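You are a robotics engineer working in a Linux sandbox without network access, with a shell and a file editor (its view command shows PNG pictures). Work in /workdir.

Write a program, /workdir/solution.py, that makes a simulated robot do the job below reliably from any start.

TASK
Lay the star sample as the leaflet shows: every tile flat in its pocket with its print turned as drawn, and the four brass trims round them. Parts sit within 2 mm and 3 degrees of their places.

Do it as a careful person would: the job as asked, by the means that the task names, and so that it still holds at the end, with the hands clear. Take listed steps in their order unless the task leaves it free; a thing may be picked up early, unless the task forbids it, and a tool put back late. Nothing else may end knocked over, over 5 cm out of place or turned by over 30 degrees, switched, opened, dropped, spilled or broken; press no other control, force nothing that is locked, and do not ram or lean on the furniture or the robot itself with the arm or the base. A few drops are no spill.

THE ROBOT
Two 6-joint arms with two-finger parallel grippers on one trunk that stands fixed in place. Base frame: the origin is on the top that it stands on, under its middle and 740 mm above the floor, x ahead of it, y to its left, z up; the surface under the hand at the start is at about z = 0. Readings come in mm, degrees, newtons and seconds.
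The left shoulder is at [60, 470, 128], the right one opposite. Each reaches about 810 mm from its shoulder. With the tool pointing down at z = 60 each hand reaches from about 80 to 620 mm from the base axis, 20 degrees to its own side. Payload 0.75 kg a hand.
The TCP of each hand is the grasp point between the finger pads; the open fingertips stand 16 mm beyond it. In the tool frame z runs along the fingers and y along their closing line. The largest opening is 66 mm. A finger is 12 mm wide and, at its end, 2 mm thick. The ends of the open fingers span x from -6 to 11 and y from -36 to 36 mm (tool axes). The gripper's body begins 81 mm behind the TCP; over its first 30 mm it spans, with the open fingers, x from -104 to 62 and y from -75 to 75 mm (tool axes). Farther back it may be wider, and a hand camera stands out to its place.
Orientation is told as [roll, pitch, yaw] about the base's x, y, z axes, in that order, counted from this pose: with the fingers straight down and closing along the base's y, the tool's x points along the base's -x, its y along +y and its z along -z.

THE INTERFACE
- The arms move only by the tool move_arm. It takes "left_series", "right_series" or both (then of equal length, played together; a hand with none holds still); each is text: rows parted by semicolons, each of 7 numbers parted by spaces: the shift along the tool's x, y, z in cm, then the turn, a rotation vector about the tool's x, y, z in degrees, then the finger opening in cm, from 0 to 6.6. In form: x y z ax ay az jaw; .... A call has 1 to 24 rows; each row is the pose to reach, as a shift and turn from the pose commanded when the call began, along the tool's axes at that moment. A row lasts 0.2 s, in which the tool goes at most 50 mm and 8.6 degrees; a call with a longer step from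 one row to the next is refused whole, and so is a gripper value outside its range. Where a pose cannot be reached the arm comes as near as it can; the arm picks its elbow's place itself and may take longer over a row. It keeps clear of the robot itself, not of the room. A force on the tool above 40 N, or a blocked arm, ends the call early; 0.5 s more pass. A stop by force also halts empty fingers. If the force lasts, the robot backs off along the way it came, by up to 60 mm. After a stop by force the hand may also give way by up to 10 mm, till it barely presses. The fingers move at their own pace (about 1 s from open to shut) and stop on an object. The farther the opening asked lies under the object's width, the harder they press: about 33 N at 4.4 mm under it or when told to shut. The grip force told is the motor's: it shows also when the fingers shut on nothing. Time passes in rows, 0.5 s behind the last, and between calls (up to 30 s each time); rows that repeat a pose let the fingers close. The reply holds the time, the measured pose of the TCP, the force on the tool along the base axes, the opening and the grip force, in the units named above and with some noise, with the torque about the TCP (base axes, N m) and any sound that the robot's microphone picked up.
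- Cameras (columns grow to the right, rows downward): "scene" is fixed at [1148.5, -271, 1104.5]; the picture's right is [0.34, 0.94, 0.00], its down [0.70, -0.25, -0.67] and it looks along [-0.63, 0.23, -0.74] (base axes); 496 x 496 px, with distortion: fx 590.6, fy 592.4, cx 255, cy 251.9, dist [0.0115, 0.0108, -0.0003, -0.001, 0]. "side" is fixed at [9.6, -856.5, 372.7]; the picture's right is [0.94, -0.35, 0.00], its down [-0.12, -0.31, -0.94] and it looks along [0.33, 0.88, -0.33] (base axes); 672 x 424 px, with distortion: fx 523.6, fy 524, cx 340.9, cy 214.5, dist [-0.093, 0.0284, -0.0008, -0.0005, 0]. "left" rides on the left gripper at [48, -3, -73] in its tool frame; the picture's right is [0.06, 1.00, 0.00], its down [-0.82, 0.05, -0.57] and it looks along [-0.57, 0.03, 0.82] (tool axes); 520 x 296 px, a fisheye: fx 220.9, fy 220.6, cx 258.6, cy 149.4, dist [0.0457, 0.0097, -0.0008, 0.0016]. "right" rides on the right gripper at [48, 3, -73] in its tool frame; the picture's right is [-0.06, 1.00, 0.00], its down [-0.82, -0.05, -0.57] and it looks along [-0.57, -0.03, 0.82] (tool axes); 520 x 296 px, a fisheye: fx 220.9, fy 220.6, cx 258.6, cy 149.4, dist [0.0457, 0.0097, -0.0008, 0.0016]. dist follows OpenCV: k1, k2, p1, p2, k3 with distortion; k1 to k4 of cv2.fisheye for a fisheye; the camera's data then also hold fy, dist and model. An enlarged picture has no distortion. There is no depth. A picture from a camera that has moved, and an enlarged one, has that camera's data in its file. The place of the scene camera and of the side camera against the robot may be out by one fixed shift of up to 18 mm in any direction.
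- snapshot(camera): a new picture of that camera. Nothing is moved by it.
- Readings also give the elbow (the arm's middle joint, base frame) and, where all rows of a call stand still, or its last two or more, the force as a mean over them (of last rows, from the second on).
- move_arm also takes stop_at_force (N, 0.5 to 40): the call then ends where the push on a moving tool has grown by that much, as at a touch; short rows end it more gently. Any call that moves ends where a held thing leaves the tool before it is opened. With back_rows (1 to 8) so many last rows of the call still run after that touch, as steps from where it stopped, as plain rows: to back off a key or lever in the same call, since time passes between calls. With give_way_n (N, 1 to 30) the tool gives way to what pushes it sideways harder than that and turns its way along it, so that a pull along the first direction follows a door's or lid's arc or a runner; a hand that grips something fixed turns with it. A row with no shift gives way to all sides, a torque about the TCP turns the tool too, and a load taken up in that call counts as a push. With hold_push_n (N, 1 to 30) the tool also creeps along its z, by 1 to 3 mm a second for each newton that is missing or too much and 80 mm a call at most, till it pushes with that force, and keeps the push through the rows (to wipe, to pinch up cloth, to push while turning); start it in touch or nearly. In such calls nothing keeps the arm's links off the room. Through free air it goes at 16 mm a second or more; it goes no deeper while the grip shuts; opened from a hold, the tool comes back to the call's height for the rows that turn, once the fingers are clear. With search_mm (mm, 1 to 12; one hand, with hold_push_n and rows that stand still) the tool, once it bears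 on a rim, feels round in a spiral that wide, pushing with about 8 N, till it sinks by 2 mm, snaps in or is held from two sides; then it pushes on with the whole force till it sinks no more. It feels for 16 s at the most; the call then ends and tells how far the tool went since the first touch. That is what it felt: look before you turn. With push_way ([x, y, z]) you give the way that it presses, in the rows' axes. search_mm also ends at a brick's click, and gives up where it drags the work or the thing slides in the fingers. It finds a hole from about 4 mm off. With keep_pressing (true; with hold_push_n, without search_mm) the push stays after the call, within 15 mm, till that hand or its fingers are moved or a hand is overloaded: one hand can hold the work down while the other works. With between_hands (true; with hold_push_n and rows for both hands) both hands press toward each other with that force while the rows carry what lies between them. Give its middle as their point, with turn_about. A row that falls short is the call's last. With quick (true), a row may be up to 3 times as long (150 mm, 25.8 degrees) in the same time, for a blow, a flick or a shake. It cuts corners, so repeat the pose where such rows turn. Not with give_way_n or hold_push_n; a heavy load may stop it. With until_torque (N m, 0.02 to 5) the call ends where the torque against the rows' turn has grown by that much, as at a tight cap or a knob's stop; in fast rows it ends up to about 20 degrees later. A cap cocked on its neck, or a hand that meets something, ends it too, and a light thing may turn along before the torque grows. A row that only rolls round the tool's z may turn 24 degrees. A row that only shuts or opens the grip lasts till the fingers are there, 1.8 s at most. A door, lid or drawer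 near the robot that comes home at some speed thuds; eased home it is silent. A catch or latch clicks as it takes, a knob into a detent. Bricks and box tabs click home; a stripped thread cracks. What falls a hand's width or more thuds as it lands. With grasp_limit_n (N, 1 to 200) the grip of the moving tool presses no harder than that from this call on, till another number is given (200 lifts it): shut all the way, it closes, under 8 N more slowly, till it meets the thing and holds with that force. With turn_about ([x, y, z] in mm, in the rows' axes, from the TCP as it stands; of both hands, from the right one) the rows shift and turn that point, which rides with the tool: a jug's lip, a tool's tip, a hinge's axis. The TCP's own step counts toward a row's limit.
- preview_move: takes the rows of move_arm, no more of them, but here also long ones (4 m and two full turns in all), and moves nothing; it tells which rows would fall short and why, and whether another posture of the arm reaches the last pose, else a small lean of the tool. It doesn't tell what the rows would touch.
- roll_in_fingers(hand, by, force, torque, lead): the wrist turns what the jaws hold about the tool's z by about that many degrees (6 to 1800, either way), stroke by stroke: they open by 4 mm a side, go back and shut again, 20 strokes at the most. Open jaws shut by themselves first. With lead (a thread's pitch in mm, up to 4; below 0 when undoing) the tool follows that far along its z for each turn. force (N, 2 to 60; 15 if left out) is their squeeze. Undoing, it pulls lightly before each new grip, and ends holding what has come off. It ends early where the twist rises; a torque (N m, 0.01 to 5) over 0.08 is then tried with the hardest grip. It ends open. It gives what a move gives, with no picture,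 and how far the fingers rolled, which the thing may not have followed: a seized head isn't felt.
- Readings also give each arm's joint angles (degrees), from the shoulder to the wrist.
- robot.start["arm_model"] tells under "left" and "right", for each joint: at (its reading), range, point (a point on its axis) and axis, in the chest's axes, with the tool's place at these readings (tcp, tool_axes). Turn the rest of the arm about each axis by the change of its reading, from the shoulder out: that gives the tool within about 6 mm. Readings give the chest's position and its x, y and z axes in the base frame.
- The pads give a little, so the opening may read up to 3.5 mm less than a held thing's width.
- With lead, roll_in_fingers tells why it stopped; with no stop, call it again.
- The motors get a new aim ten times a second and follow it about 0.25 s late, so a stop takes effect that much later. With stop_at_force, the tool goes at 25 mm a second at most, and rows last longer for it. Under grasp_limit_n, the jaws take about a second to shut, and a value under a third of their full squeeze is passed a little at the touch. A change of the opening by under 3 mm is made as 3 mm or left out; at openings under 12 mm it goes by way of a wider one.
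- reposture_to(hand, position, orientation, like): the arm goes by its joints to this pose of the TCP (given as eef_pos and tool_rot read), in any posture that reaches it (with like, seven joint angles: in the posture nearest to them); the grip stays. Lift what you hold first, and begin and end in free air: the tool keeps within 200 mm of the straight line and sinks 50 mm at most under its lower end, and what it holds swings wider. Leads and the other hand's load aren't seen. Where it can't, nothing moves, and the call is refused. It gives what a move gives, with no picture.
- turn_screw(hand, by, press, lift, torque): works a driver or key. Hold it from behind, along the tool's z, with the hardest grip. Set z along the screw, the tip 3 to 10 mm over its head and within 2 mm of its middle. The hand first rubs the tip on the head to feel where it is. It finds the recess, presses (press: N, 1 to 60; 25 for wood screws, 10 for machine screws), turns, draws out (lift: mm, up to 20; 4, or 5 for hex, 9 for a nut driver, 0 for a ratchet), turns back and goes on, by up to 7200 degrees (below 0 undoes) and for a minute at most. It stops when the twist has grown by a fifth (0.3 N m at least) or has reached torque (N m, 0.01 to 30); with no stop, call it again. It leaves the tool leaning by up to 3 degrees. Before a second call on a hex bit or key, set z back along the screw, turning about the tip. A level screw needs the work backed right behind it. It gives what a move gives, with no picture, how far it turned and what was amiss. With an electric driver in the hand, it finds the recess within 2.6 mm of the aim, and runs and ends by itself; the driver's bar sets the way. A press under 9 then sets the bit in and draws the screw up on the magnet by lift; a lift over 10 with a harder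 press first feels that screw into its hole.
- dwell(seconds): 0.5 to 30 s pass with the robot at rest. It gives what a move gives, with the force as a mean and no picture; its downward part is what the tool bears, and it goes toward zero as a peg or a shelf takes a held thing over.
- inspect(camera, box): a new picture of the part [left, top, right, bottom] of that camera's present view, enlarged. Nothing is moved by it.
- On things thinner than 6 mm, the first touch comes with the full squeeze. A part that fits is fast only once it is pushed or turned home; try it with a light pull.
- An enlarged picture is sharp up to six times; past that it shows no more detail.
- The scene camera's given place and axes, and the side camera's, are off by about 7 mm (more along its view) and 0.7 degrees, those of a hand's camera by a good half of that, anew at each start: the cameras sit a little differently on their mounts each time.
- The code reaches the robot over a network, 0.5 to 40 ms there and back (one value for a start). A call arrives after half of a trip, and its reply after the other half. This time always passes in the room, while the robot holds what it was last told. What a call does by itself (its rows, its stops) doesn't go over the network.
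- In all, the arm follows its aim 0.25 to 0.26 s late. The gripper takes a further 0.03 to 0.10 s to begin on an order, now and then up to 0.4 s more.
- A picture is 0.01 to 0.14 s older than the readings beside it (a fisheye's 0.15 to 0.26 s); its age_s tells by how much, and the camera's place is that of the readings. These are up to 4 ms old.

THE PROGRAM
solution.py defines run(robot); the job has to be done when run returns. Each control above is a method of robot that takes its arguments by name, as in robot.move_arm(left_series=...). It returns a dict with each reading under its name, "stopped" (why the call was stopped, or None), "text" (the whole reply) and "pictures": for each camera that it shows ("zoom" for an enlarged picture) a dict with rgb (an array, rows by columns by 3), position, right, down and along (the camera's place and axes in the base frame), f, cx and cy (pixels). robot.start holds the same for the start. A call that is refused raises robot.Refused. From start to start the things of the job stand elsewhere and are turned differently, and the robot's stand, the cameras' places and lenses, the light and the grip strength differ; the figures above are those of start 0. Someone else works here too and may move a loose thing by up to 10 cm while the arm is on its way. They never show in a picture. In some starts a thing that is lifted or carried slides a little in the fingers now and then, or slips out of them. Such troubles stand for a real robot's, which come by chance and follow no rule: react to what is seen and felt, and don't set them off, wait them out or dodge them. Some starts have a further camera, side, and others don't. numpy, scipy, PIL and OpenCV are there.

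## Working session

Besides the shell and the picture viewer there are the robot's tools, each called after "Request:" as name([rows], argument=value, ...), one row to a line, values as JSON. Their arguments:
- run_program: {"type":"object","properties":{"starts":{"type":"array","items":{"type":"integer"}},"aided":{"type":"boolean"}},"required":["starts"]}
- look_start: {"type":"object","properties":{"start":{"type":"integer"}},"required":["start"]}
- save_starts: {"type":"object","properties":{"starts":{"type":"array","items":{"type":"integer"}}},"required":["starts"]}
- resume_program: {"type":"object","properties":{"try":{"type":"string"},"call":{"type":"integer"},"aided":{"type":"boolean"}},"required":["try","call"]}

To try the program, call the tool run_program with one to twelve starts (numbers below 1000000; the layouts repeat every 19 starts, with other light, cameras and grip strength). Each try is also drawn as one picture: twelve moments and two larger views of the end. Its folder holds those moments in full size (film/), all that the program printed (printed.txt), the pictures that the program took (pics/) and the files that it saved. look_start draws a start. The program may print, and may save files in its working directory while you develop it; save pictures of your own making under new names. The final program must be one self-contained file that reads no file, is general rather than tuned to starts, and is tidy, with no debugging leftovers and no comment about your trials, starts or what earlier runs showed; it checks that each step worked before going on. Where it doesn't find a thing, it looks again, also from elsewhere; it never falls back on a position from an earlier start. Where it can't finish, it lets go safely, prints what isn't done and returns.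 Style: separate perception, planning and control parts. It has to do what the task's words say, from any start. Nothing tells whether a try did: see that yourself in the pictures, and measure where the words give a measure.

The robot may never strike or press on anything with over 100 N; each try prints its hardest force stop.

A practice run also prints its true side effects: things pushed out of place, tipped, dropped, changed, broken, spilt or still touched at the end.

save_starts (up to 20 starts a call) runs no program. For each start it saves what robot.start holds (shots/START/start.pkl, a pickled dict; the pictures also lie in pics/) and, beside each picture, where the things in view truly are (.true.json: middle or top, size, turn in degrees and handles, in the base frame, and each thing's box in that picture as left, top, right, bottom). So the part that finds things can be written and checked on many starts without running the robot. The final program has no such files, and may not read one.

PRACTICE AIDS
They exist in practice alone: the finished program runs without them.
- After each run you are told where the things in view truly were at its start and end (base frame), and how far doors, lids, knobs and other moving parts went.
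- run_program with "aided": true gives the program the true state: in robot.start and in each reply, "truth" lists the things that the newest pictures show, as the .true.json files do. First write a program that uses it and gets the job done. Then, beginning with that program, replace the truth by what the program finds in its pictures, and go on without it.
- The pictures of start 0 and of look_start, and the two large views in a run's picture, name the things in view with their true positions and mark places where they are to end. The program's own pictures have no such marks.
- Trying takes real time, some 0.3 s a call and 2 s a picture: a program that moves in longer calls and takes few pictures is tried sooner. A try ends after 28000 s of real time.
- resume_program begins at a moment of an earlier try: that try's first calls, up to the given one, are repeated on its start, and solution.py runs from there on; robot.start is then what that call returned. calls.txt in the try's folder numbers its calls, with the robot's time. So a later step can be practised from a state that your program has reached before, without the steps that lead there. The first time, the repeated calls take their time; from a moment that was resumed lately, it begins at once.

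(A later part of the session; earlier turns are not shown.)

```bash
cd /workdir; cat src/e_kin.py src/f_plan.py src/g_arm.py
```

```text
# ======================================================================================================
# Planning: the arms' kinematics
# ======================================================================================================

class Chain:
    """Where an arm's six joints put its tool, and back."""

    JOINTS = [0, 1, 3, 4, 5, 6]

    def __init__(self, start, side):
        model, chest = start["arm_model"][side], np.array(start["chest position"], float)
        self.rest, self.range, axes, points = (np.array(model[key], float)[self.JOINTS]
                                               for key in ("at", "range", "axis", "point"))
        self.axes, self.points = unit(axes), points + chest
        self.tool = frame(model["tcp"] + chest, np.array(model["tool_axes"]).T)

    def forward(self, joints):
        """The tool's pose, and its twist for a degree of each joint."""
        link, axes, points = np.eye(4), [], []
        for axis, point, angle in zip(self.axes, self.points, joints - self.rest):
            axes.append(link[:3, :3] @ axis)
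            points.append(carry(link, point))
            turn = pose(turn=axis * angle)
            turn[:3, 3] = point - turn[:3, :3] @ point
            link = link @ turn
        tool = link @ self.tool
        return tool, np.vstack([np.radians(np.cross(axes, tool[:3, 3] - np.array(points))).T, np.transpose(axes)])

    def place(self, joints):
        return self.forward(joints)[0]

    def solve(self, target, joints):
        """The joint angles near these that reach target, or None."""
        joints = np.array(joints, float)
        for _ in range(40):
            tool, slope = self.forward(joints)
            miss = twist_between(tool, target)
            if np.abs(miss).max() < 1e-3:
                return joints
            step = np.linalg.solve(slope.T @ slope + 1e-4 * np.eye(6), slope.T @ miss)
            joints += step * min(1.0, 20 / np.abs(step).max())
        return None

    def reach(self, target, offsets):
        """The joint readings, with the elbow up and within their ranges, that reach target, or None."""
        joints = np.array([0.0, 20.0, 80.0, 0.0, 80.0, 0.0])
        now, aim = self.place(joints)[:2, 3] - self.points[0, :2], target[:2, 3] - self.points[0, :2]
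        joints[0] = wrapped(np.degrees(np.arctan2(*aim[::-1]) - np.arctan2(*now[::-1]))) * np.sign(self.axes[0, 2])
        tool, slope = self.forward(joints)
        joints[5] = wrapped(yaw_of(target) - yaw_of(tool)) * np.sign(slope[5, 5])
        joints = self.solve(target, joints)
        if joints is None:
            return None
        joints = wrapped(joints - offsets)
        return joints if ((joints > self.range[:, 0]) & (joints < self.range[:, 1])).all() else None

    def span(self, joints):
        """How far out from the shoulder the tool is."""
        return np.linalg.norm(self.place(joints)[:2, 3] - self.points[0, :2])

    def drawn_in(self, target, joints):
        """The joint angles near these that reach target, drawn toward the shoulder as far as need be; or None."""
        inward = np.r_[unit(self.points[0, :2] - target[:2, 3]), 0]
        for distance in np.arange(0.0, 120.0, 4.0):
            found = self.solve(pose(distance * inward) @ target, joints)
            if found is not None and found[2] > 20 and np.abs(found - joints).max() < 90:
                return found
        return None

    def line(self, start, end, pace):
        """The joint angles, at most pace mm apart, along a straight way that begins and ends gently.

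        The tool turns about the vertical and changes its lean evenly, so what it holds level stays level.
        """
        a, b = self.place(start), self.place(end)
        spin = self.forward((start + end) / 2)[1][5] @ (end - start)
        spin += wrapped(bearing(b) - bearing(a) - spin)
        shift, tip = b[:3, 3] - a[:3, 3], twist_between(a, pose(turn=-spin * UP) @ b)[3:]
        turn = max(abs(spin) + np.linalg.norm(tip), np.abs(end - start)[[0, 5]].sum())
        count = int(max(np.linalg.norm(shift) / pace, turn / 7.0)) + 1
        speeds = np.r_[0.5, np.ones(count - 1), 0.4, 0.1] if count > 1 else np.ones(1)
        path = []
        for share in np.cumsum(speeds[:-1]) / speeds.sum():
            tool = twisted(twisted(a, share * np.r_[shift, tip]), np.r_[0, 0, 0, share * spin * UP])
            path.append(self.drawn_in(tool, start + share * (end - start)))
        return [*path, end]


def joint_offsets(sightings, grid):
    """The grid's pose and each arm's joint offsets that best explain the sightings.

    A sighting is an arm, its joint readings and its tool's pose against the grid as its camera saw it.
    """
    arms = list(dict.fromkeys(arm for arm, _, _ in sightings))

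    def unpack(values):
        return pose((*values[:2], 0), (0, 0, values[2])), dict(zip(arms, values[3:].reshape(-1, 6)))

    def errors(values):
        place, offsets = unpack(values)
        misses = [twist_between(arm.chain.place(joints + offsets[arm]), place @ tool) / (1, 1, 1, 0.25, 0.25, 0.25)
                  for arm, joints, tool in sightings]
        return np.concatenate([*misses, values[3:] / 2.0])

    start = np.r_[grid[:2, 3], yaw_of(grid), np.zeros(6 * len(arms))]
    return unpack(least_squares(errors, start, loss="soft_l1", f_scale=2.0).x)


# ======================================================================================================
# Planning: what goes where, with which hand and which grasp
# ======================================================================================================

TILE_TOP = FLOOR + TILE_HEIGHT
TRAVEL_HEIGHT, MEETING_HEIGHT, GRASP_DEPTH, SLANT_ASIDE = 60.0, 72.0, 5.2, 105.0
LEANS, SLANTS = (0, 10, -10, 18, -18, 26, -26, 33, -33), (0, 15, -15, 28, -28)
HAND_BODY = np.array(list(itertools.product((-104, 62), (-75, 75), (-81, -111))), float)
CAMERA_PLACE = np.array([48.0, 0.0, -73.0])


class Slot:
    """The place of one part in the grid's axes, the leaflet's step that fills it, and what lies there."""

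    def __init__(self, step, kind, place):
        self.step, self.kind, self.pose, self.part = step, kind, place, None

    def __str__(self):
        return f"the {self.kind} {'' if self.kind == 'trim' else 'tile '}of step {self.step} at " \
               f"({self.pose[0, 3]:.0f}, {self.pose[1, 3]:.0f}) mm from the grid's middle"

    def places(self):
        """The poses in which a part is right here: a corner tile's star looks the same four ways round."""
        return [self.pose @ pose(turn=(0, 0, yaw)) for yaw in ((0, 90, 180, 270) if self.kind == "corner" else (0,))]


def leaflet():
    """The leaflet's steps 2 to 6; the star is one quarter, repeated four times round the middle."""
    near, far = PITCH / 2, 3 * PITCH / 2
    quarter = [("centre", near, near, 180), ("point", far, near, -90), ("point", near, far, 90),
               ("corner", far, far, 0), ("trim", 0, TRIM_RADIUS, 0)]
    slots = []
    for turn, (kind, x, y, yaw) in itertools.product((0, 90, 180, 270), quarter):
        place = pose(turn=(0, 0, turn)) @ pose((x, y, FLOOR), (0, 0, yaw))
        point_step = 3 if abs(place[0, 3]) > abs(place[1, 3]) else 4
        slots.append(Slot({"centre": 2, "point": point_step, "corner": 5, "trim": 6}[kind], kind, place))
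    return sorted(slots, key=lambda slot: slot.step)


def fingertip_height(tool, opening=0.0):
    """The height of the lowest corner of the fingers' ends."""
    return carry(tool, [FINGERTIP + (x, y * opening / 2, 0) for x in (-5, 5) for y in (-1, 1)])[:, 2].min()


def at_height(tool, height):
    return raised(tool, height - fingertip_height(tool))


def at_least(tool, height):
    return at_height(tool, max(height, fingertip_height(tool)))


def face_towards(part, direction=UP):
    """The middle of the face round a part's x axis that looks most that way, in the part's axes; z points out."""
    corners = part.shape.corners
    turn = max((pose(turn=(roll, 0, 0)) for roll in (0, 90, 180, 270)), key=lambda a: direction @ (part.pose @ a)[:3, 2])
    return pose((corners.min(0) + corners.max(0) + turn[:3, 2] * np.ptp(corners, axis=0)) / 2) @ turn


def is_near(a, b):
    """Whether a part at one pose is nearly in the other."""
    return (np.abs(twist_between(a, b)) < (8, 8, 12, 20, 20, 14)).all()


def hand_of(arm):
    """An arm's fingers as a thing that hides what is behind it."""
    return Thing("hand", arm.tool, Shape(np.vstack(finger_corners(arm.width))))


def on_its_side(part):
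    return abs(part.pose[2, 1]) > abs(part.pose[2, 2])


class Grasp:
    """A way to take a part from one face.

    yaw and lean turn the hand against that face and shift moves it along; the fingertips reach depth below
    the face and stand off by gap while open.
    """

    def __init__(self, part, yaw, lean, shift=0.0, direction=UP):
        self.part, self.yaw, self.lean, self.shift, self.face = part, yaw, lean, shift, face_towards(part, direction)
        self.breadth, self.thickness = (np.ptp(part.shape.corners, axis=0) @ np.abs(self.face[:3, :3]))[1:]
        self.depth, self.gap = GRASP_DEPTH, 7.0

    @property
    def opening(self):
        return self.breadth + 2 * self.gap

    def tool_at(self, place):
        """The tool's pose when the part has this pose."""
        spot = (0, self.shift, 0) if self.yaw % 180 else (self.shift, 0, 0)
        tool = tool_pose(spot, self.yaw, self.lean) @ pose(-FINGERTIP)
        return place @ self.face @ at_height(tool, -self.depth)

    def tool_over(self, spot):
        """The tool's pose when the part rests on a level spot with the gripped face up."""
        return self.tool_at(raised(spot, self.thickness) @ inverse(self.face))

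    @property
    def tool(self):
        return self.tool_at(self.part.pose)

    @property
    def end_view(self):
        """The pose, turned as for the grasp, that has that end of a trim close before the camera which is on its side."""
        face, tool = self.part.pose @ self.face, self.tool
        end = carry(face, (np.sign(face[:3, 0] @ tool[:3, 0]) * (TRIM_LENGTH - TRIM_WIDTH) / 2, 0, 0))
        return pose(end - carry(tool, (20, 0, 50))) @ tool

    def room(self, obstacles):
        """The least distance from the obstacles at which the fingers come down and close."""
        spots = [(x * (5 + 0.3 * up), y * (2 + 0.45 * up), -up) for x in (-1, 0, 1) for y in (0, 1) for up in (0, 7, 16)]
        openings = (self.opening, self.breadth + 1)
        points = carry(self.tool, np.vstack([finger_points(o, sign, spots) for o in openings for sign in (1, -1)]))
        return min([thing.distance(points) for thing in obstacles if thing is not self.part], default=np.inf)

    def make_room(self, obstacles):
        """Open the fingers less, or grip less deep, where neighbours are close; returns what that costs."""
        near = [thing for thing in obstacles if thing.distance([self.tool[:3, 3]]) < 60]
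        choices = []
        for self.depth, self.gap in itertools.product((GRASP_DEPTH, 4.0), (7.0, 5.0, 3.5, 2.5)):
            room = min(self.room(near), self.gap / 2)
            cost = 20 / room ** 2 + 2 * (GRASP_DEPTH - self.depth) if room > 0.5 else np.inf
            choices.append((cost, self.depth, self.gap))
        cost, self.depth, self.gap = min(choices)
        return cost


def strain(arm, tool):
    """What it costs to work at a pose: a straight elbow or wrist, a wound-up wrist, a flat view, the leaflet near.

    A pose at which something has gone wrong before costs more, so that the next try is made another way.
    """
    joints = arm.chain.reach(at_least(tool, TRAVEL_HEIGHT + 5), arm.offsets)
    if joints is None or joints[2] < 30 or joints[4] < 22 or abs(joints[5]) > 167:
        return np.inf
    sight, body = unit(tool[:3, :3] @ (FINGERTIP - CAMERA_PLACE)), carry(tool, HAND_BODY)
    excess = [(abs(joints[2] - 100) - 35) / 8, (42 - joints[4]) / 5, (abs(joints[5]) - 120) / 40,
              (np.degrees(np.arccos(-sight[2])) - 28) / 8, ((body[:, 0] - body[:, 2] / 2).max() - 470) / 15]
    failed = sum((np.abs(twist_between(tool, each)) < (20, 20, 60, 8, 8, 25)).all() for each in arm.troubles)
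    return (np.maximum(excess, 0) ** 2).sum() + 3 * failed


def stretch(arm, *places):
    """A quick measure of how hard it is for an arm to reach these places."""
    return sum((np.linalg.norm(place[:2, 3] - arm.chain.points[0, :2]) / 560) ** 12 for place in places)


def cheapest(choices):
    """The rest of the choice that begins with the least cost, or None if none can be done."""
    cost, *choice = min(choices, key=lambda choice: choice[0], default=[np.inf])
    return choice if cost < np.inf else None


def overhead(arms, place, height=240.0, yaws=(90, -90), side=0, aside=0.0):
    """The easiest (arm, pose), the first arm for choice, to look down on a place; or None.

    With the usual yaws the place's x runs across the picture. If it can, the view opens toward this side of the
    place's y, and the camera stands aside mm along that axis.
    """
    choices = []
    for (order, arm), yaw, lean, slant in itertools.product(enumerate(arms), yaws, (10, 18, 2, -8), SLANTS):
        camera = tool_pose(place[:3, 3], yaw_of(place) + yaw, slant) @ pose((0, 0, place[2, 3] - height), (0, lean, 0))
        tool, offset = camera @ pose(-CAMERA_PLACE), carry(inverse(place), camera[:3, 3])[:2] - (0, aside)
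        cost = strain(arm, tool) + stretch(arm, place) + abs(lean - 10) / 6 + np.linalg.norm(offset) / 8 + order
        choices.append((cost + 4 * (side * tool[:3, 0] @ place[:3, 1] > 0), arm, tool))
    return cheapest(choices)


def best_press(arms, place):
    """The easiest (arm, pose) to set the fingertips on a place, or None."""
    tools = [(lean, tool_pose(place[:3, 3], yaw_of(place) + yaw, lean) @ pose(-FINGERTIP))
             for yaw in (0, 90, 180, 270) for lean in LEANS]
    return cheapest((strain(arm, tool) + (lean / 12) ** 2, arm, tool) for arm in arms for lean, tool in tools)


def pairings(arms, parts, slots, grid, first=None):
    """The parts and slots of one kind as (part, slot) for the next step, matched so that all stay within easy reach.

    The part first, if there is one, gets a slot of that step and heads the list.
    """
    costs = np.array([[min(stretch(arm, part.pose, grid @ slot.pose) for arm in arms) for slot in slots]
                      for part in parts]).reshape(len(parts), len(slots))
    due, urgent = np.array([slot.step == slots[0].step for slot in slots]), np.array([part is first for part in parts])
    pairs = [(parts[i], slots[j]) for i, j in zip(*linear_sum_assignment(costs - 1e4 * np.outer(1 + urgent, due)))
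             if due[j]]
    return sorted(pairs, key=lambda pair: (pair[0] is not first, stretch(arms[0], pair[0].pose)))


def best_grasp(arms, part, places, obstacles):
    """The easiest (arm, grasp, index of a place) to bring a part to one of these poses, or None."""
    choices, is_trim = [], part.kind == "trim"
    shifts = (0, 25, -25, 45, -45) if is_trim else (0, 10, -10) if tilt_of(part.pose) > 10 else (0,)
    for yaw, shift, lean in itertools.product(range(0, 360, 180 if is_trim else 90), shifts, LEANS):
        grasp = Grasp(part, yaw, lean, shift)
        cost = grasp.make_room(obstacles) + (lean / 12) ** 2 + (shift / 15) ** 2 + (grasp.tool[2, 1] / 0.2) ** 2
        for arm in arms:
            if stretch(arm, part.pose) < 25 and cost < min([choice[0] for choice in choices], default=np.inf):
                taking = cost + strain(arm, grasp.tool) + (strain(arm, grasp.end_view) / 2 if is_trim else 0)
                choices += [(taking + strain(arm, grasp.tool_at(place)), arm, grasp, k)
                            for k, place in enumerate(places) if taking < np.inf]
    return cheapest(choices)


def leads_on(arms, kind, spot, places):
    """Whether a part that is put down at a spot can be brought from there to one of these poses."""
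    return best_grasp(arms, Thing(kind, spot), places, []) is not None


def best_handover(arms, trim, middle, spots, obstacles):
    """The easiest way to stand a lying trim up: (giver, its grasp, the trim's meeting pose, taker, its grasp, spot).

    The hands meet near middle, each tilted halfway to its own side, and hold the trim side by side. A trim that
    has toppled off its board has its top turned away from the middle, so that face is the one to come up.
    """
    givings, top = [], (0, np.sign(trim.position[1] - middle[1]), 0) @ trim.pose[:3, :3]
    for (giver, taker), yaw, lean, shift in itertools.product((arms, arms[::-1]), (0, 180), LEANS[:5], (18, -18)):
        first, direction = Grasp(trim, yaw, lean, shift), unit(UP + (0, taker.outward, 0))
        taking = first.make_room(obstacles) + strain(giver, first.tool) + strain(giver, first.end_view) / 2
        for turn, ahead in itertools.product((0, 180), (0, 40)) if taking < np.inf else ():
            face = pose((middle[0] + ahead, middle[1], MEETING_HEIGHT), (45 * taker.outward, 0, 0))
            meeting = face @ pose(turn=turn * UP) @ inverse(first.face)
            cost = taking + (lean / 10) ** 2 + strain(giver, first.tool_at(meeting))
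            givings.append((cost + 15 * (direction @ meeting[:3, :3] @ top < 0), giver, first, meeting, taker, direction))
    choices = []
    for giving, giver, first, meeting, taker, direction in sorted(givings, key=lambda each: each[0])[:6]:
        for yaw, lean in itertools.product((0, 180), LEANS[:5]):
            second = Grasp(Thing("trim", meeting), yaw, lean, -first.shift, direction)
            cost = giving + (lean / 10) ** 2 + strain(taker, second.tool)
            choices += [(cost + strain(taker, second.tool_over(spot)), giver, first, meeting, taker, second, spot)
                        for spot in spots if cost < np.inf]
    return cheapest(choices)


# ======================================================================================================
# Control: one soft arm and its camera
# ======================================================================================================

WIDE, CLOSE = (112, 0, 408, 296), (150, 0, 370, 220)


class Mishap(Exception):
    """A step did not go as planned: the hand met something, lost its load, or a thing was not where expected."""


class GridLost(Mishap):
    """The grid does not show where it was."""


class Load:
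    """A part in the fingers, in the tool's axes: what was known as it was gripped, and how it sits now.

    Its refuge is a pose of the tool at which it can be let go, over a surface at the height floor.
    """

    def __init__(self, grasp, tool):
        self.part, self.breadth, self.opening = grasp.part, grasp.breadth, grasp.opening
        self.refuge, self.floor = tool, grasp.part.bottom
        self.known = grasp.part.carried(inverse(tool))
        face = aligned(self.known.pose @ grasp.face, np.array([0.0, 1.0, 0.0]))
        face[1, 3] = 0
        self.known.pose = self.pose = face @ inverse(grasp.face)
        free = np.diag([1, 0, 1, 0, 1, 0])
        self.known.spread = free @ self.known.spread @ free + spread_of((0.2, 0.5, 0.2), (0.4, 0.3, 0.6))


class Arm:
    """Brings the fingers to poses in the room, allowing for the joints' offsets, sag and friction.

    A joint only follows once its command is some way ahead, so the commands lead the joints by the middle
    (sag) and the half width (slack) of that dead band. Both are learned further from every small step.
    """

    SCATTER = np.array([0.08, 0.14, 0.18, 0.15, 0.2, 0.18])

    def __init__(self, robot, side):
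        self.robot, self.side, self.outward = robot, side, 1 if side == "left" else -1
        self.chain = Chain(robot.start, side)
        self.offsets, self.drift = np.zeros(6), np.zeros(6)
        self.sag, self.slack = np.array([0, -1.1, -0.58, 0, 0, 0]), np.array([0.3, 0.66, 0.43, 0.07, 0.13, 0.18])
        self.mounts, self.mount_error, self.white = {}, np.eye(4), np.ones(3)
        self.opening, self.load, self.troubles = FULL_OPENING, None, []
        self.read(robot.start)
        self.command = self.reading

    def read(self, reply):
        def value(name):
            return np.array(reply[f"{self.side}_{name}"], float)
        axes = Rotation.from_euler("xyz", value("tool_rot"), degrees=True).as_matrix() @ TOOL_DOWN
        self.reading, self.all_joints = frame(value("eef_pos"), axes), value("joint angles")
        joints = self.chain.solve(self.reading, self.all_joints[Chain.JOINTS])
        self.joints = self.all_joints[Chain.JOINTS] if joints is None else joints
        self.width, self.force = float(value("grip_width")), value("contact_force")

    @property
    def tool(self):
        """Where the tool is believed to be in truth."""
        return twisted(self.chain.place(self.joints + self.offsets), self.drift)

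    @property
    def holds(self):
        return self.load is not None and abs(self.width - self.load.breadth + 1) < 2.5

    def locate(self, tool):
        """Take it that the tool is now at this pose."""
        self.drift = twist_between(self.chain.place(self.joints + self.offsets), tool)

    def joints_for(self, tool):
        joints = self.chain.reach(twisted(tool, -self.drift), self.offsets)
        if joints is None:
            raise Mishap("a pose is out of reach")
        return joints

    def look(self, box=WIDE):
        picture = self.robot.inspect(camera=self.side, box=list(box))["pictures"]["zoom"]
        if box not in self.mounts:
            axes = np.transpose([picture["right"], picture["down"], picture["along"]])
            self.mounts[box] = inverse(self.reading) @ frame(picture["position"], axes)
            self.mounts[box][:3, 3] = next(iter(self.mounts.values()))[:3, 3]
        return View(picture, self.mount_error @ self.mounts[box], self.tool, self.width, self.white)

    def lead(self, joints, way=0.0):
        """The pose to command for these angles when the joints move this way; the shoulder lags more far out."""
        far = np.eye(6)[1] * (self.chain.span(joints) - 450) / 100
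        return self.chain.place(joints + self.sag - 0.28 * far + way * (self.slack + 0.1 * far))

    def call(self, control, **arguments):
        try:
            reply = control(**arguments)
        except self.robot.Refused as refusal:
            raise Mishap(str(refusal)) from refusal
        self.read(reply)
        if reply["stopped"]:
            self.command = self.lead(self.joints)
            raise Mishap(reply["stopped"])

    def send(self, poses):
        """Command these poses, one row each or as many as the step to it needs."""
        steps = []
        for before, after in zip([self.command, *poses], poses):
            step = twist_between(before, after)
            count = int(max(np.linalg.norm(step[:3]) / 49, np.linalg.norm(step[3:]) / 8.4)) + 1
            steps += [twisted(before, step * (k + 1) / count) for k in range(count)]
        for first in range(0, len(steps), 24):
            part, back = steps[first:first + 24], inverse(self.command)
            twists = [twist_between(np.eye(4), back @ each) for each in part]
            rows = [" ".join(f"{v:.4f}" for v in (*t[:3] / 10, *t[3:], self.opening / 10)) for t in twists]
            self.call(self.robot.move_arm, **{f"{self.side}_series": "; ".join(rows)})
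            self.command = part[-1]

    def move(self, *tools, pace=30.0):
        """Move the tool through these poses on straight lines."""
        path, way, rows = [self.joints], np.zeros(6), []
        for tool in tools:
            path += self.chain.line(path[-1], self.joints_for(tool), pace)
        if any(joints is None for joints in path):
            raise Mishap("the way is out of reach")
        for before, after in zip(path, path[1:]):
            way = np.where(np.abs(after - before) > 0.01, np.sign(after - before), way)
            rows += [self.lead(joints, way) for joints in ([after] if rows else [before, after])]
        self.send([*rows, rows[-1], self.lead(path[-1])])

    def miss(self, tool):
        """The twist that the fingertips still have to make, in the level axes of that pose."""
        twist = twist_between(self.tool @ pose(FINGERTIP), tool @ pose(FINGERTIP))
        return (twist.reshape(2, 3) @ heading(tool)).ravel()

    def nudge(self, tool, tolerance, clearance=0.0):
        """One small step toward a pose, or to clearance mm above it.

        Every joint that moves ends a little off, so of the three big ones only those move that have to.
        """
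        now, slope = self.chain.forward(self.joints + self.offsets)
        slope[:3] += np.radians(np.cross(slope[3:].T, now[:3, :3] @ FINGERTIP)).T
        slope = np.kron(np.eye(2), heading(tool).T) @ slope / tolerance[:, None]
        miss, choices = self.miss(tool) / tolerance, []
        for big in itertools.product((0, 1), repeat=3):
            moved = np.r_[big, 1, 1, 1]
            solver = np.linalg.pinv(slope * moved)
            spread = np.linalg.norm(slope * moved * self.SCATTER, axis=1)
            if (np.abs(miss - slope @ solver @ miss) < 0.7).all():
                choices.append((spread @ spread, spread[2], moved, solver))
        _, spread, moved, solver = min(choices, key=lambda choice: choice[0])
        step = solver @ miss
        lift = max(clearance / tolerance[2], 1.2 * spread - 0.7, 0.0)
        if clearance:
            step += lift * np.linalg.pinv((slope * moved)[[0, 1, 2, 5]])[:, 2]
            way = np.sign(step)
        else:
            way, step = np.sign(step), step + lift * solver[:, 2]
        way *= moved * np.clip(np.abs(step) / 0.1 + (np.arange(6) < 3), 0, 1)
        start, shares = self.joints, [0.3, 0.6, 0.8, 0.95, 1, 1] if np.abs(step).max() > 1 else [1, 1]
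        self.send([*(self.lead(start + share * step, way) for share in shares), self.lead(start + step)])
        short = 0.12 * np.clip(start + step - self.joints, -0.6, 0.6) * (step * way > 0.2)
        self.sag, self.slack = self.sag + short, np.clip(self.slack + short * way, 0.03, 1.2)

    def grip(self, opening):
        self.opening = opening
        self.send([self.command])

    def reseat(self, tool):
        """Go to a pose in free air by the joints, which also tells again exactly what is commanded."""
        like = self.all_joints.copy()
        like[Chain.JOINTS] = self.joints_for(tool)
        command = self.lead(like[Chain.JOINTS])
        angles = Rotation.from_matrix(command[:3, :3] @ TOOL_DOWN).as_euler("xyz", degrees=True)
        self.call(self.robot.reposture_to, hand=self.side, position=command[:3, 3].tolist(),
                  orientation=angles.tolist(), like=like.tolist())
        self.command = command
```

```bash
cd /workdir; cat src/h_bench.py
```

```text
# ======================================================================================================
# Control: looking round and keeping track of what lies where
# ======================================================================================================

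class Bench:
    """The two arms and all that is known of the grid, the loose parts and the laid ones."""

    def __init__(self, robot):
        self.arms = [Arm(robot, "left"), Arm(robot, "right")]
        self.grid, self.loose, self.slots = Thing("grid", pose((300, 0, 0))), [], leaflet()
        self.busy, self.boards = None, []

    @property
    def laid(self):
        return [slot.part for slot in self.slots if slot.part]

    @property
    def solids(self):
        """The grid as a block as high as its ribs, and the four sides of its rim."""
        return [Thing("grid", self.grid.pose, SHAPES["block"]),
                *(Thing("grid", self.grid.pose @ pose(turn=yaw * UP), SHAPES["rim"]) for yaw in (0, 90, 180, 270))]

    @property
    def obstacles(self):
        return [*self.loose, *self.laid, *self.solids]

    @property
    def busy_first(self):
        return sorted(self.arms, key=lambda arm: arm is not self.busy)

    def on_grid(self, part):
        return np.abs(carry(inverse(self.grid.pose) @ part.pose, part.shape.point)[:, :2]).max(1).min() < RIM_OUTER - 3

    def is_clear(self, part, place, margin):
        """Whether a part would keep this far from all other loose ones in that pose."""
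        outline = carry(place, part.shape.point)
        return all(other.distance(outline) > margin for other in self.loose if other is not part)

    def spots(self, part):
        """The free poses in which a part can be put down for a while: before or behind the grid, or on a board."""
        away = RIM_OUTER + (35 if part.kind == "trim" else 55)
        middle = np.mean([board[1] for board in self.boards] or [0.0])
        spots = [pose((x, middle, 0), (0, 0, 90)) for x in self.grid.position[0] + (-away, away) if 105 < x < 465]
        spots += [pose((*board, BOARD_TOP)) for board in self.boards]
        block = self.solids[0]
        return [spot @ pose(turn=turn * UP) for spot in spots for turn in (0, 180)
                if self.is_clear(part, spot, 15) and block.distance(carry(spot, part.shape.point) * (1, 1, 0)) > 12]

    def parking(self, arm):
        return tool_pose((230, arm.outward * 400, 230))

    def use(self, arm):
        """Let this arm (or none) have the bench: the other one goes up and to its own side."""
        if self.busy not in (arm, None):
            self.park(self.busy)
        self.busy = arm

    def park(self, arm):
        self.rise(arm, 130)
        arm.move(self.parking(arm), pace=45)

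    def rise(self, arm, height):
        """Bring the fingertips straight up to at least this height, drawing in as far as the reach demands."""
        if fingertip_height(arm.tool) < height - 8:
            joints = arm.chain.drawn_in(twisted(at_height(arm.tool, height), -arm.drift), arm.joints + arm.offsets)
            if joints is None:
                raise Mishap("the hand cannot be raised")
            arm.move(twisted(arm.chain.place(joints), arm.drift), pace=20)

    def travel(self, arm, goal, opening=None):
        """Go to a pose above the work; large turns are made well back from the leaflet."""
        self.use(arm)
        self.rise(arm, TRAVEL_HEIGHT)
        arm.drift, arm.opening, way = np.zeros(6), opening or arm.opening, []
        if abs(arm.joints_for(goal) - arm.joints)[5] > 50 or arm.load and arm.load.part.kind == "trim":
            way = [pose((370 - tool[0, 3], 0, 0)) @ tool for tool in (arm.tool, goal) if tool[0, 3] > 380]
        arm.move(*way, goal, pace=30 if arm.load else 45)

    def view_from(self, arm, tool, box=WIDE):
        self.travel(arm, tool, FULL_OPENING)
        return arm.look(box)

    def view_down(self, place, box=WIDE, **way):
        """A view from above a place, set right by the grid if the place is on it; the busy arm took it."""
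        choice = overhead(self.busy_first, place, **way)
        if choice is None:
            raise Mishap("a place cannot be looked at")
        view = self.view_from(*choice, box)
        if np.abs(carry(inverse(self.grid.pose), place[:3, 3])[:2]).max() < RIM_OUTER:
            view.landmarks = self.sight_grid(self.busy, view, 1.5)
        return view

    def calibrate(self):
        """Find the grid, and learn from several views of it each camera's mount and each arm's joint offsets."""
        for _ in range(4):
            try:
                self.free_hands()
                sightings = [sighting for arm in self.arms for sighting in self.study_grid(arm)]
                self.grid.pose, offsets = joint_offsets(sightings, self.grid.pose)
                for arm in self.arms:
                    arm.offsets, arm.drift = offsets[arm], np.zeros(6)
                dbg('grid', self.grid.position, yaw_of(self.grid.pose), [a.offsets for a in self.arms], 'worst', np.abs([twist_between(a.chain.place(q + a.offsets), self.grid.pose @ T) for a, q, T in sightings]).max(0))
                first = self.arms[0]
                return self.sight_grid(first, self.view_from(first, tool_pose(self.grid.position + (-80, 80, 110))))
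            except Mishap as mishap:
                print(f"Mishap: {mishap}")
        raise Mishap("the grid could not be made out")

    def study_grid(self, arm):
        """Sightings of the grid from four sides; the fingers, seen in all, tell how the camera is mounted."""
        views, joints = [self.find_grid(arm)], [arm.joints]
        floor = carry(self.grid.pose, [slot.pose[:3, 3] for slot in self.slots])
        colour = np.median(views[0].colours(floor, views[0].cover([]), 0.0), 0) * arm.white
        arm.white = colour / colour.mean()
        for x, y, yaw in ((-90, 70, 0), (-10, 40, 90), (40, 80, -120)):
            arm.move(tool_pose(self.grid.position + (x, arm.outward * y, 110), arm.outward * yaw), pace=45)
            views.append(arm.look())
            joints.append(arm.joints)
        correction = fit_fingers(views)
        if correction is None:
            raise Mishap("the fingers could not be made out")
        arm.mount_error = correction @ arm.mount_error
        views[0].tool = views[0].tool @ inverse(correction)
        for k, view in enumerate(views):
            view.mount = correction @ view.mount
            if k:
                drift = twist_between(arm.chain.place(joints[k - 1]), views[k - 1].tool)
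                view.tool = twisted(arm.chain.place(joints[k]), drift)
                self.sight_grid(arm, view, loose=3.0)
        return [(arm, angles, inverse(self.grid.pose) @ view.tool) for angles, view in zip(joints, views)]

    def find_grid(self, arm):
        """Find the grid afresh from high above; what is laid in it goes with it. Returns the view."""
        for x, y, yaw in ((230, 30, 0), (160, 90, 0), (280, 110, -40), (200, -20, 30)):
            view = self.view_from(arm, tool_pose((x, arm.outward * y, 230), arm.outward * yaw))
            place = locate_grid(view, [inverse(self.grid.pose) @ part.pose for part in self.laid], self.laid)
            if place is not None:
                for part in self.laid:
                    part.pose = place @ inverse(self.grid.pose) @ part.pose
                self.grid.pose = place
                arm.locate(view.tool)
                return view
        raise Mishap("the grid is not in sight")

    def sight_grid(self, arm, view, loose=1.0, others=()):
        """Tell from a view where the tool is against the grid; loose scales how far off it may be.

        Returns the Edges of the grid and of each laid part.
        """
        believed, landmarks = view.tool, [self.grid, *self.laid]
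        scale = loose * pixels_per_mm(view, carry(believed, FINGERTIP) * (1, 1, 0) + (0, 0, FLOOR))
        found = fit(view, landmarks, narrowing(max(5 * scale, 5)), spread_of(3 * loose, 0.7 * loose), others=others)
        share = sum(edges.count(2.0) for edges in found.values()) / max(sum(edges.expected for edges in found.values()), 60)
        jump = twist_between(believed @ pose(FINGERTIP), view.tool @ pose(FINGERTIP))
        view.note = 'grid %.2f %s' % (share, jump[[0, 1, 2, 5]])
        if share < 0.5 or np.linalg.norm(jump[:3]) > 9 * loose or np.linalg.norm(jump[3:]) > 2 * loose:
            dbg(view.note)
            raise GridLost("the grid is not where it was")
        arm.locate(view.tool)
        return found

    def scan(self, view, middle, half):
        """Note the loose parts that a view shows round middle; returns those that were not known yet."""
        new = []
        for tile in find_tiles(view, middle, half, self.laid):
            same = [part for part in self.loose
                    if part.kind == tile.kind and np.linalg.norm((part.position - tile.position)[:2]) < 20]
            self.loose = [part for part in self.loose if part not in same] + [tile]
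            new += [] if same else [tile]
        trims = [part for part in self.loose + self.laid if part.kind == "trim"]
        bars = [Thing("trim", raised(bar, -TRIM_HEIGHT / 2), rough=True) for bar in bar_guesses(view, middle, half, trims)]
        self.loose += bars
        return new + bars

    def study_trim(self, trim):
        """Look at a rough trim from above and aslant to tell exactly how it lies; forget it if it is not there."""
        place = pose(trim.middle, (0, 0, yaw_of(trim.pose)))
        for side in (0, 0, 1, -1):
            view, known = self.view_down(place, side=side), [each for each in self.obstacles if not each.rough]
            bars = bar_guesses(view, place[:3, 3], 180, [part for part in known if part.kind == "trim"])
            if not bars:
                self.loose.remove(trim)
                return
            aimed, place = place, min(bars, key=lambda bar: np.linalg.norm(carry(inverse(place), bar[:3, 3]) * (0.2, 1, 0)))
            trim.pose = raised(place, -TRIM_HEIGHT / 2)
            if (np.abs(carry(inverse(place), aimed[:3, 3])[:2]) < (25, 11)).all():
                slanted = self.view_down(place, aside=SLANT_ASIDE * np.sign(view.tool[:3, 0] @ place[:3, 1]))
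                seen = identify_trim(view, slanted, place, known)
                record_study(self, view, slanted, place, known, seen)
                if seen:
                    trim.pose, trim.spread, trim.rough = seen.pose, seen.spread, False
                    self.loose = [part for part in self.loose if not part.rough or trim.distance([part.middle]) > 5]
                    return

    def missing(self, kind):
        wanted = sum(slot.kind == kind and not slot.part for slot in self.slots)
        return wanted - sum(part.kind == kind for part in self.loose)

    def search(self, kinds):
        """Look over the bench, the likeliest places first, till enough parts of these kinds are known."""
        for x, y in ((220, 245), (220, 380), (140, 160), (320, 300), (140, 330), (300, 130), (260, 520), (200, 10)):
            for arm in self.busy_first:
                if all(self.missing(kind) <= 0 for kind in kinds):
                    return
                spot = np.array([x, self.grid.position[1] + arm.outward * y, 250])
                self.scan(self.view_from(arm, tool_pose(spot)), spot + (110, 0, 0), 240)

    def survey(self):
        """Find all the tiles; the middle of those on either side is the middle of a board."""
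        self.search(["centre", "point", "corner"])
        for side in (1, -1):
            row = [part.position[:2] for part in self.loose
                   if part.kind != "trim" and side * (part.position - self.grid.position)[1] > 0]
            self.boards += [np.mean(row, 0)] if len(row) > 4 else []

    def gather(self, kind):
        """The loose parts of one kind whose poses are known, looked for first if there are too few."""
        for _ in range(2):
            self.search([kind])
            for part in sorted(self.loose, key=lambda part: stretch(self.busy_first[0], part.pose)):
                if part.kind == kind and part.rough and part in self.loose:
                    self.study_trim(part)
            if kind != "trim" or self.missing(kind) <= 0:
                break
        return [part for part in self.loose if part.kind == kind and not part.rough]

    def look_for(self, part):
        """Look at where a part was last, from above and from all round; returns what is found anew of its kind near there, or None."""
        self.loose = [each for each in self.loose if each is not part]
        place = pose(part.middle, (0, 0, yaw_of(part.pose)))
        for turn, aside in ((0, 0.0), *((turn, SLANT_ASIDE) for turn in (90, 180, 270, 0))):
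            view = self.view_down(place @ pose(turn=turn * UP), aside=aside)
            found = [each for each in self.scan(view, place[:3, 3], 200) if each.kind == part.kind]
            if found:
                found = min(found, key=lambda each: np.linalg.norm(each.middle - part.middle))
                if found.rough:
                    self.study_trim(found)
                return found if found in self.loose else None
        return None

    def doubtful(self):
        """The slots whose parts do not show in their places in views of the whole sample."""
        unseen = [slot for slot in self.slots if slot.part]
        for yaw in (90, 180, -90):
            if unseen:
                found = self.view_down(self.grid.pose, height=280.0, yaws=(yaw, yaw + 30, yaw - 30)).landmarks
                dbg('   overview', ' '.join('%.2f' % (found[slot.part].count(1.6) / max(found[slot.part].expected, 30)) for slot in unseen))
                unseen = [slot for slot in unseen if found[slot.part].count(1.6) < 0.7 * max(found[slot.part].expected, 30)]
        return unseen

    def free_hands(self):
        """At the start and after a mishap: get both hands up into free air and make sure of what they are commanded."""
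        for arm in self.busy_first[::-1]:
            if not arm.holds and arm.load:
                arm.load, arm.opening = None, arm.load.opening
            try:
                self.rise(arm, TRAVEL_HEIGHT + 10)
            except Mishap as mishap:
                print(f"The {arm.side} hand did not rise freely: {mishap}")
            arm.reseat(at_least(arm.tool, TRAVEL_HEIGHT + 15) if arm is self.busy else self.parking(arm))
```

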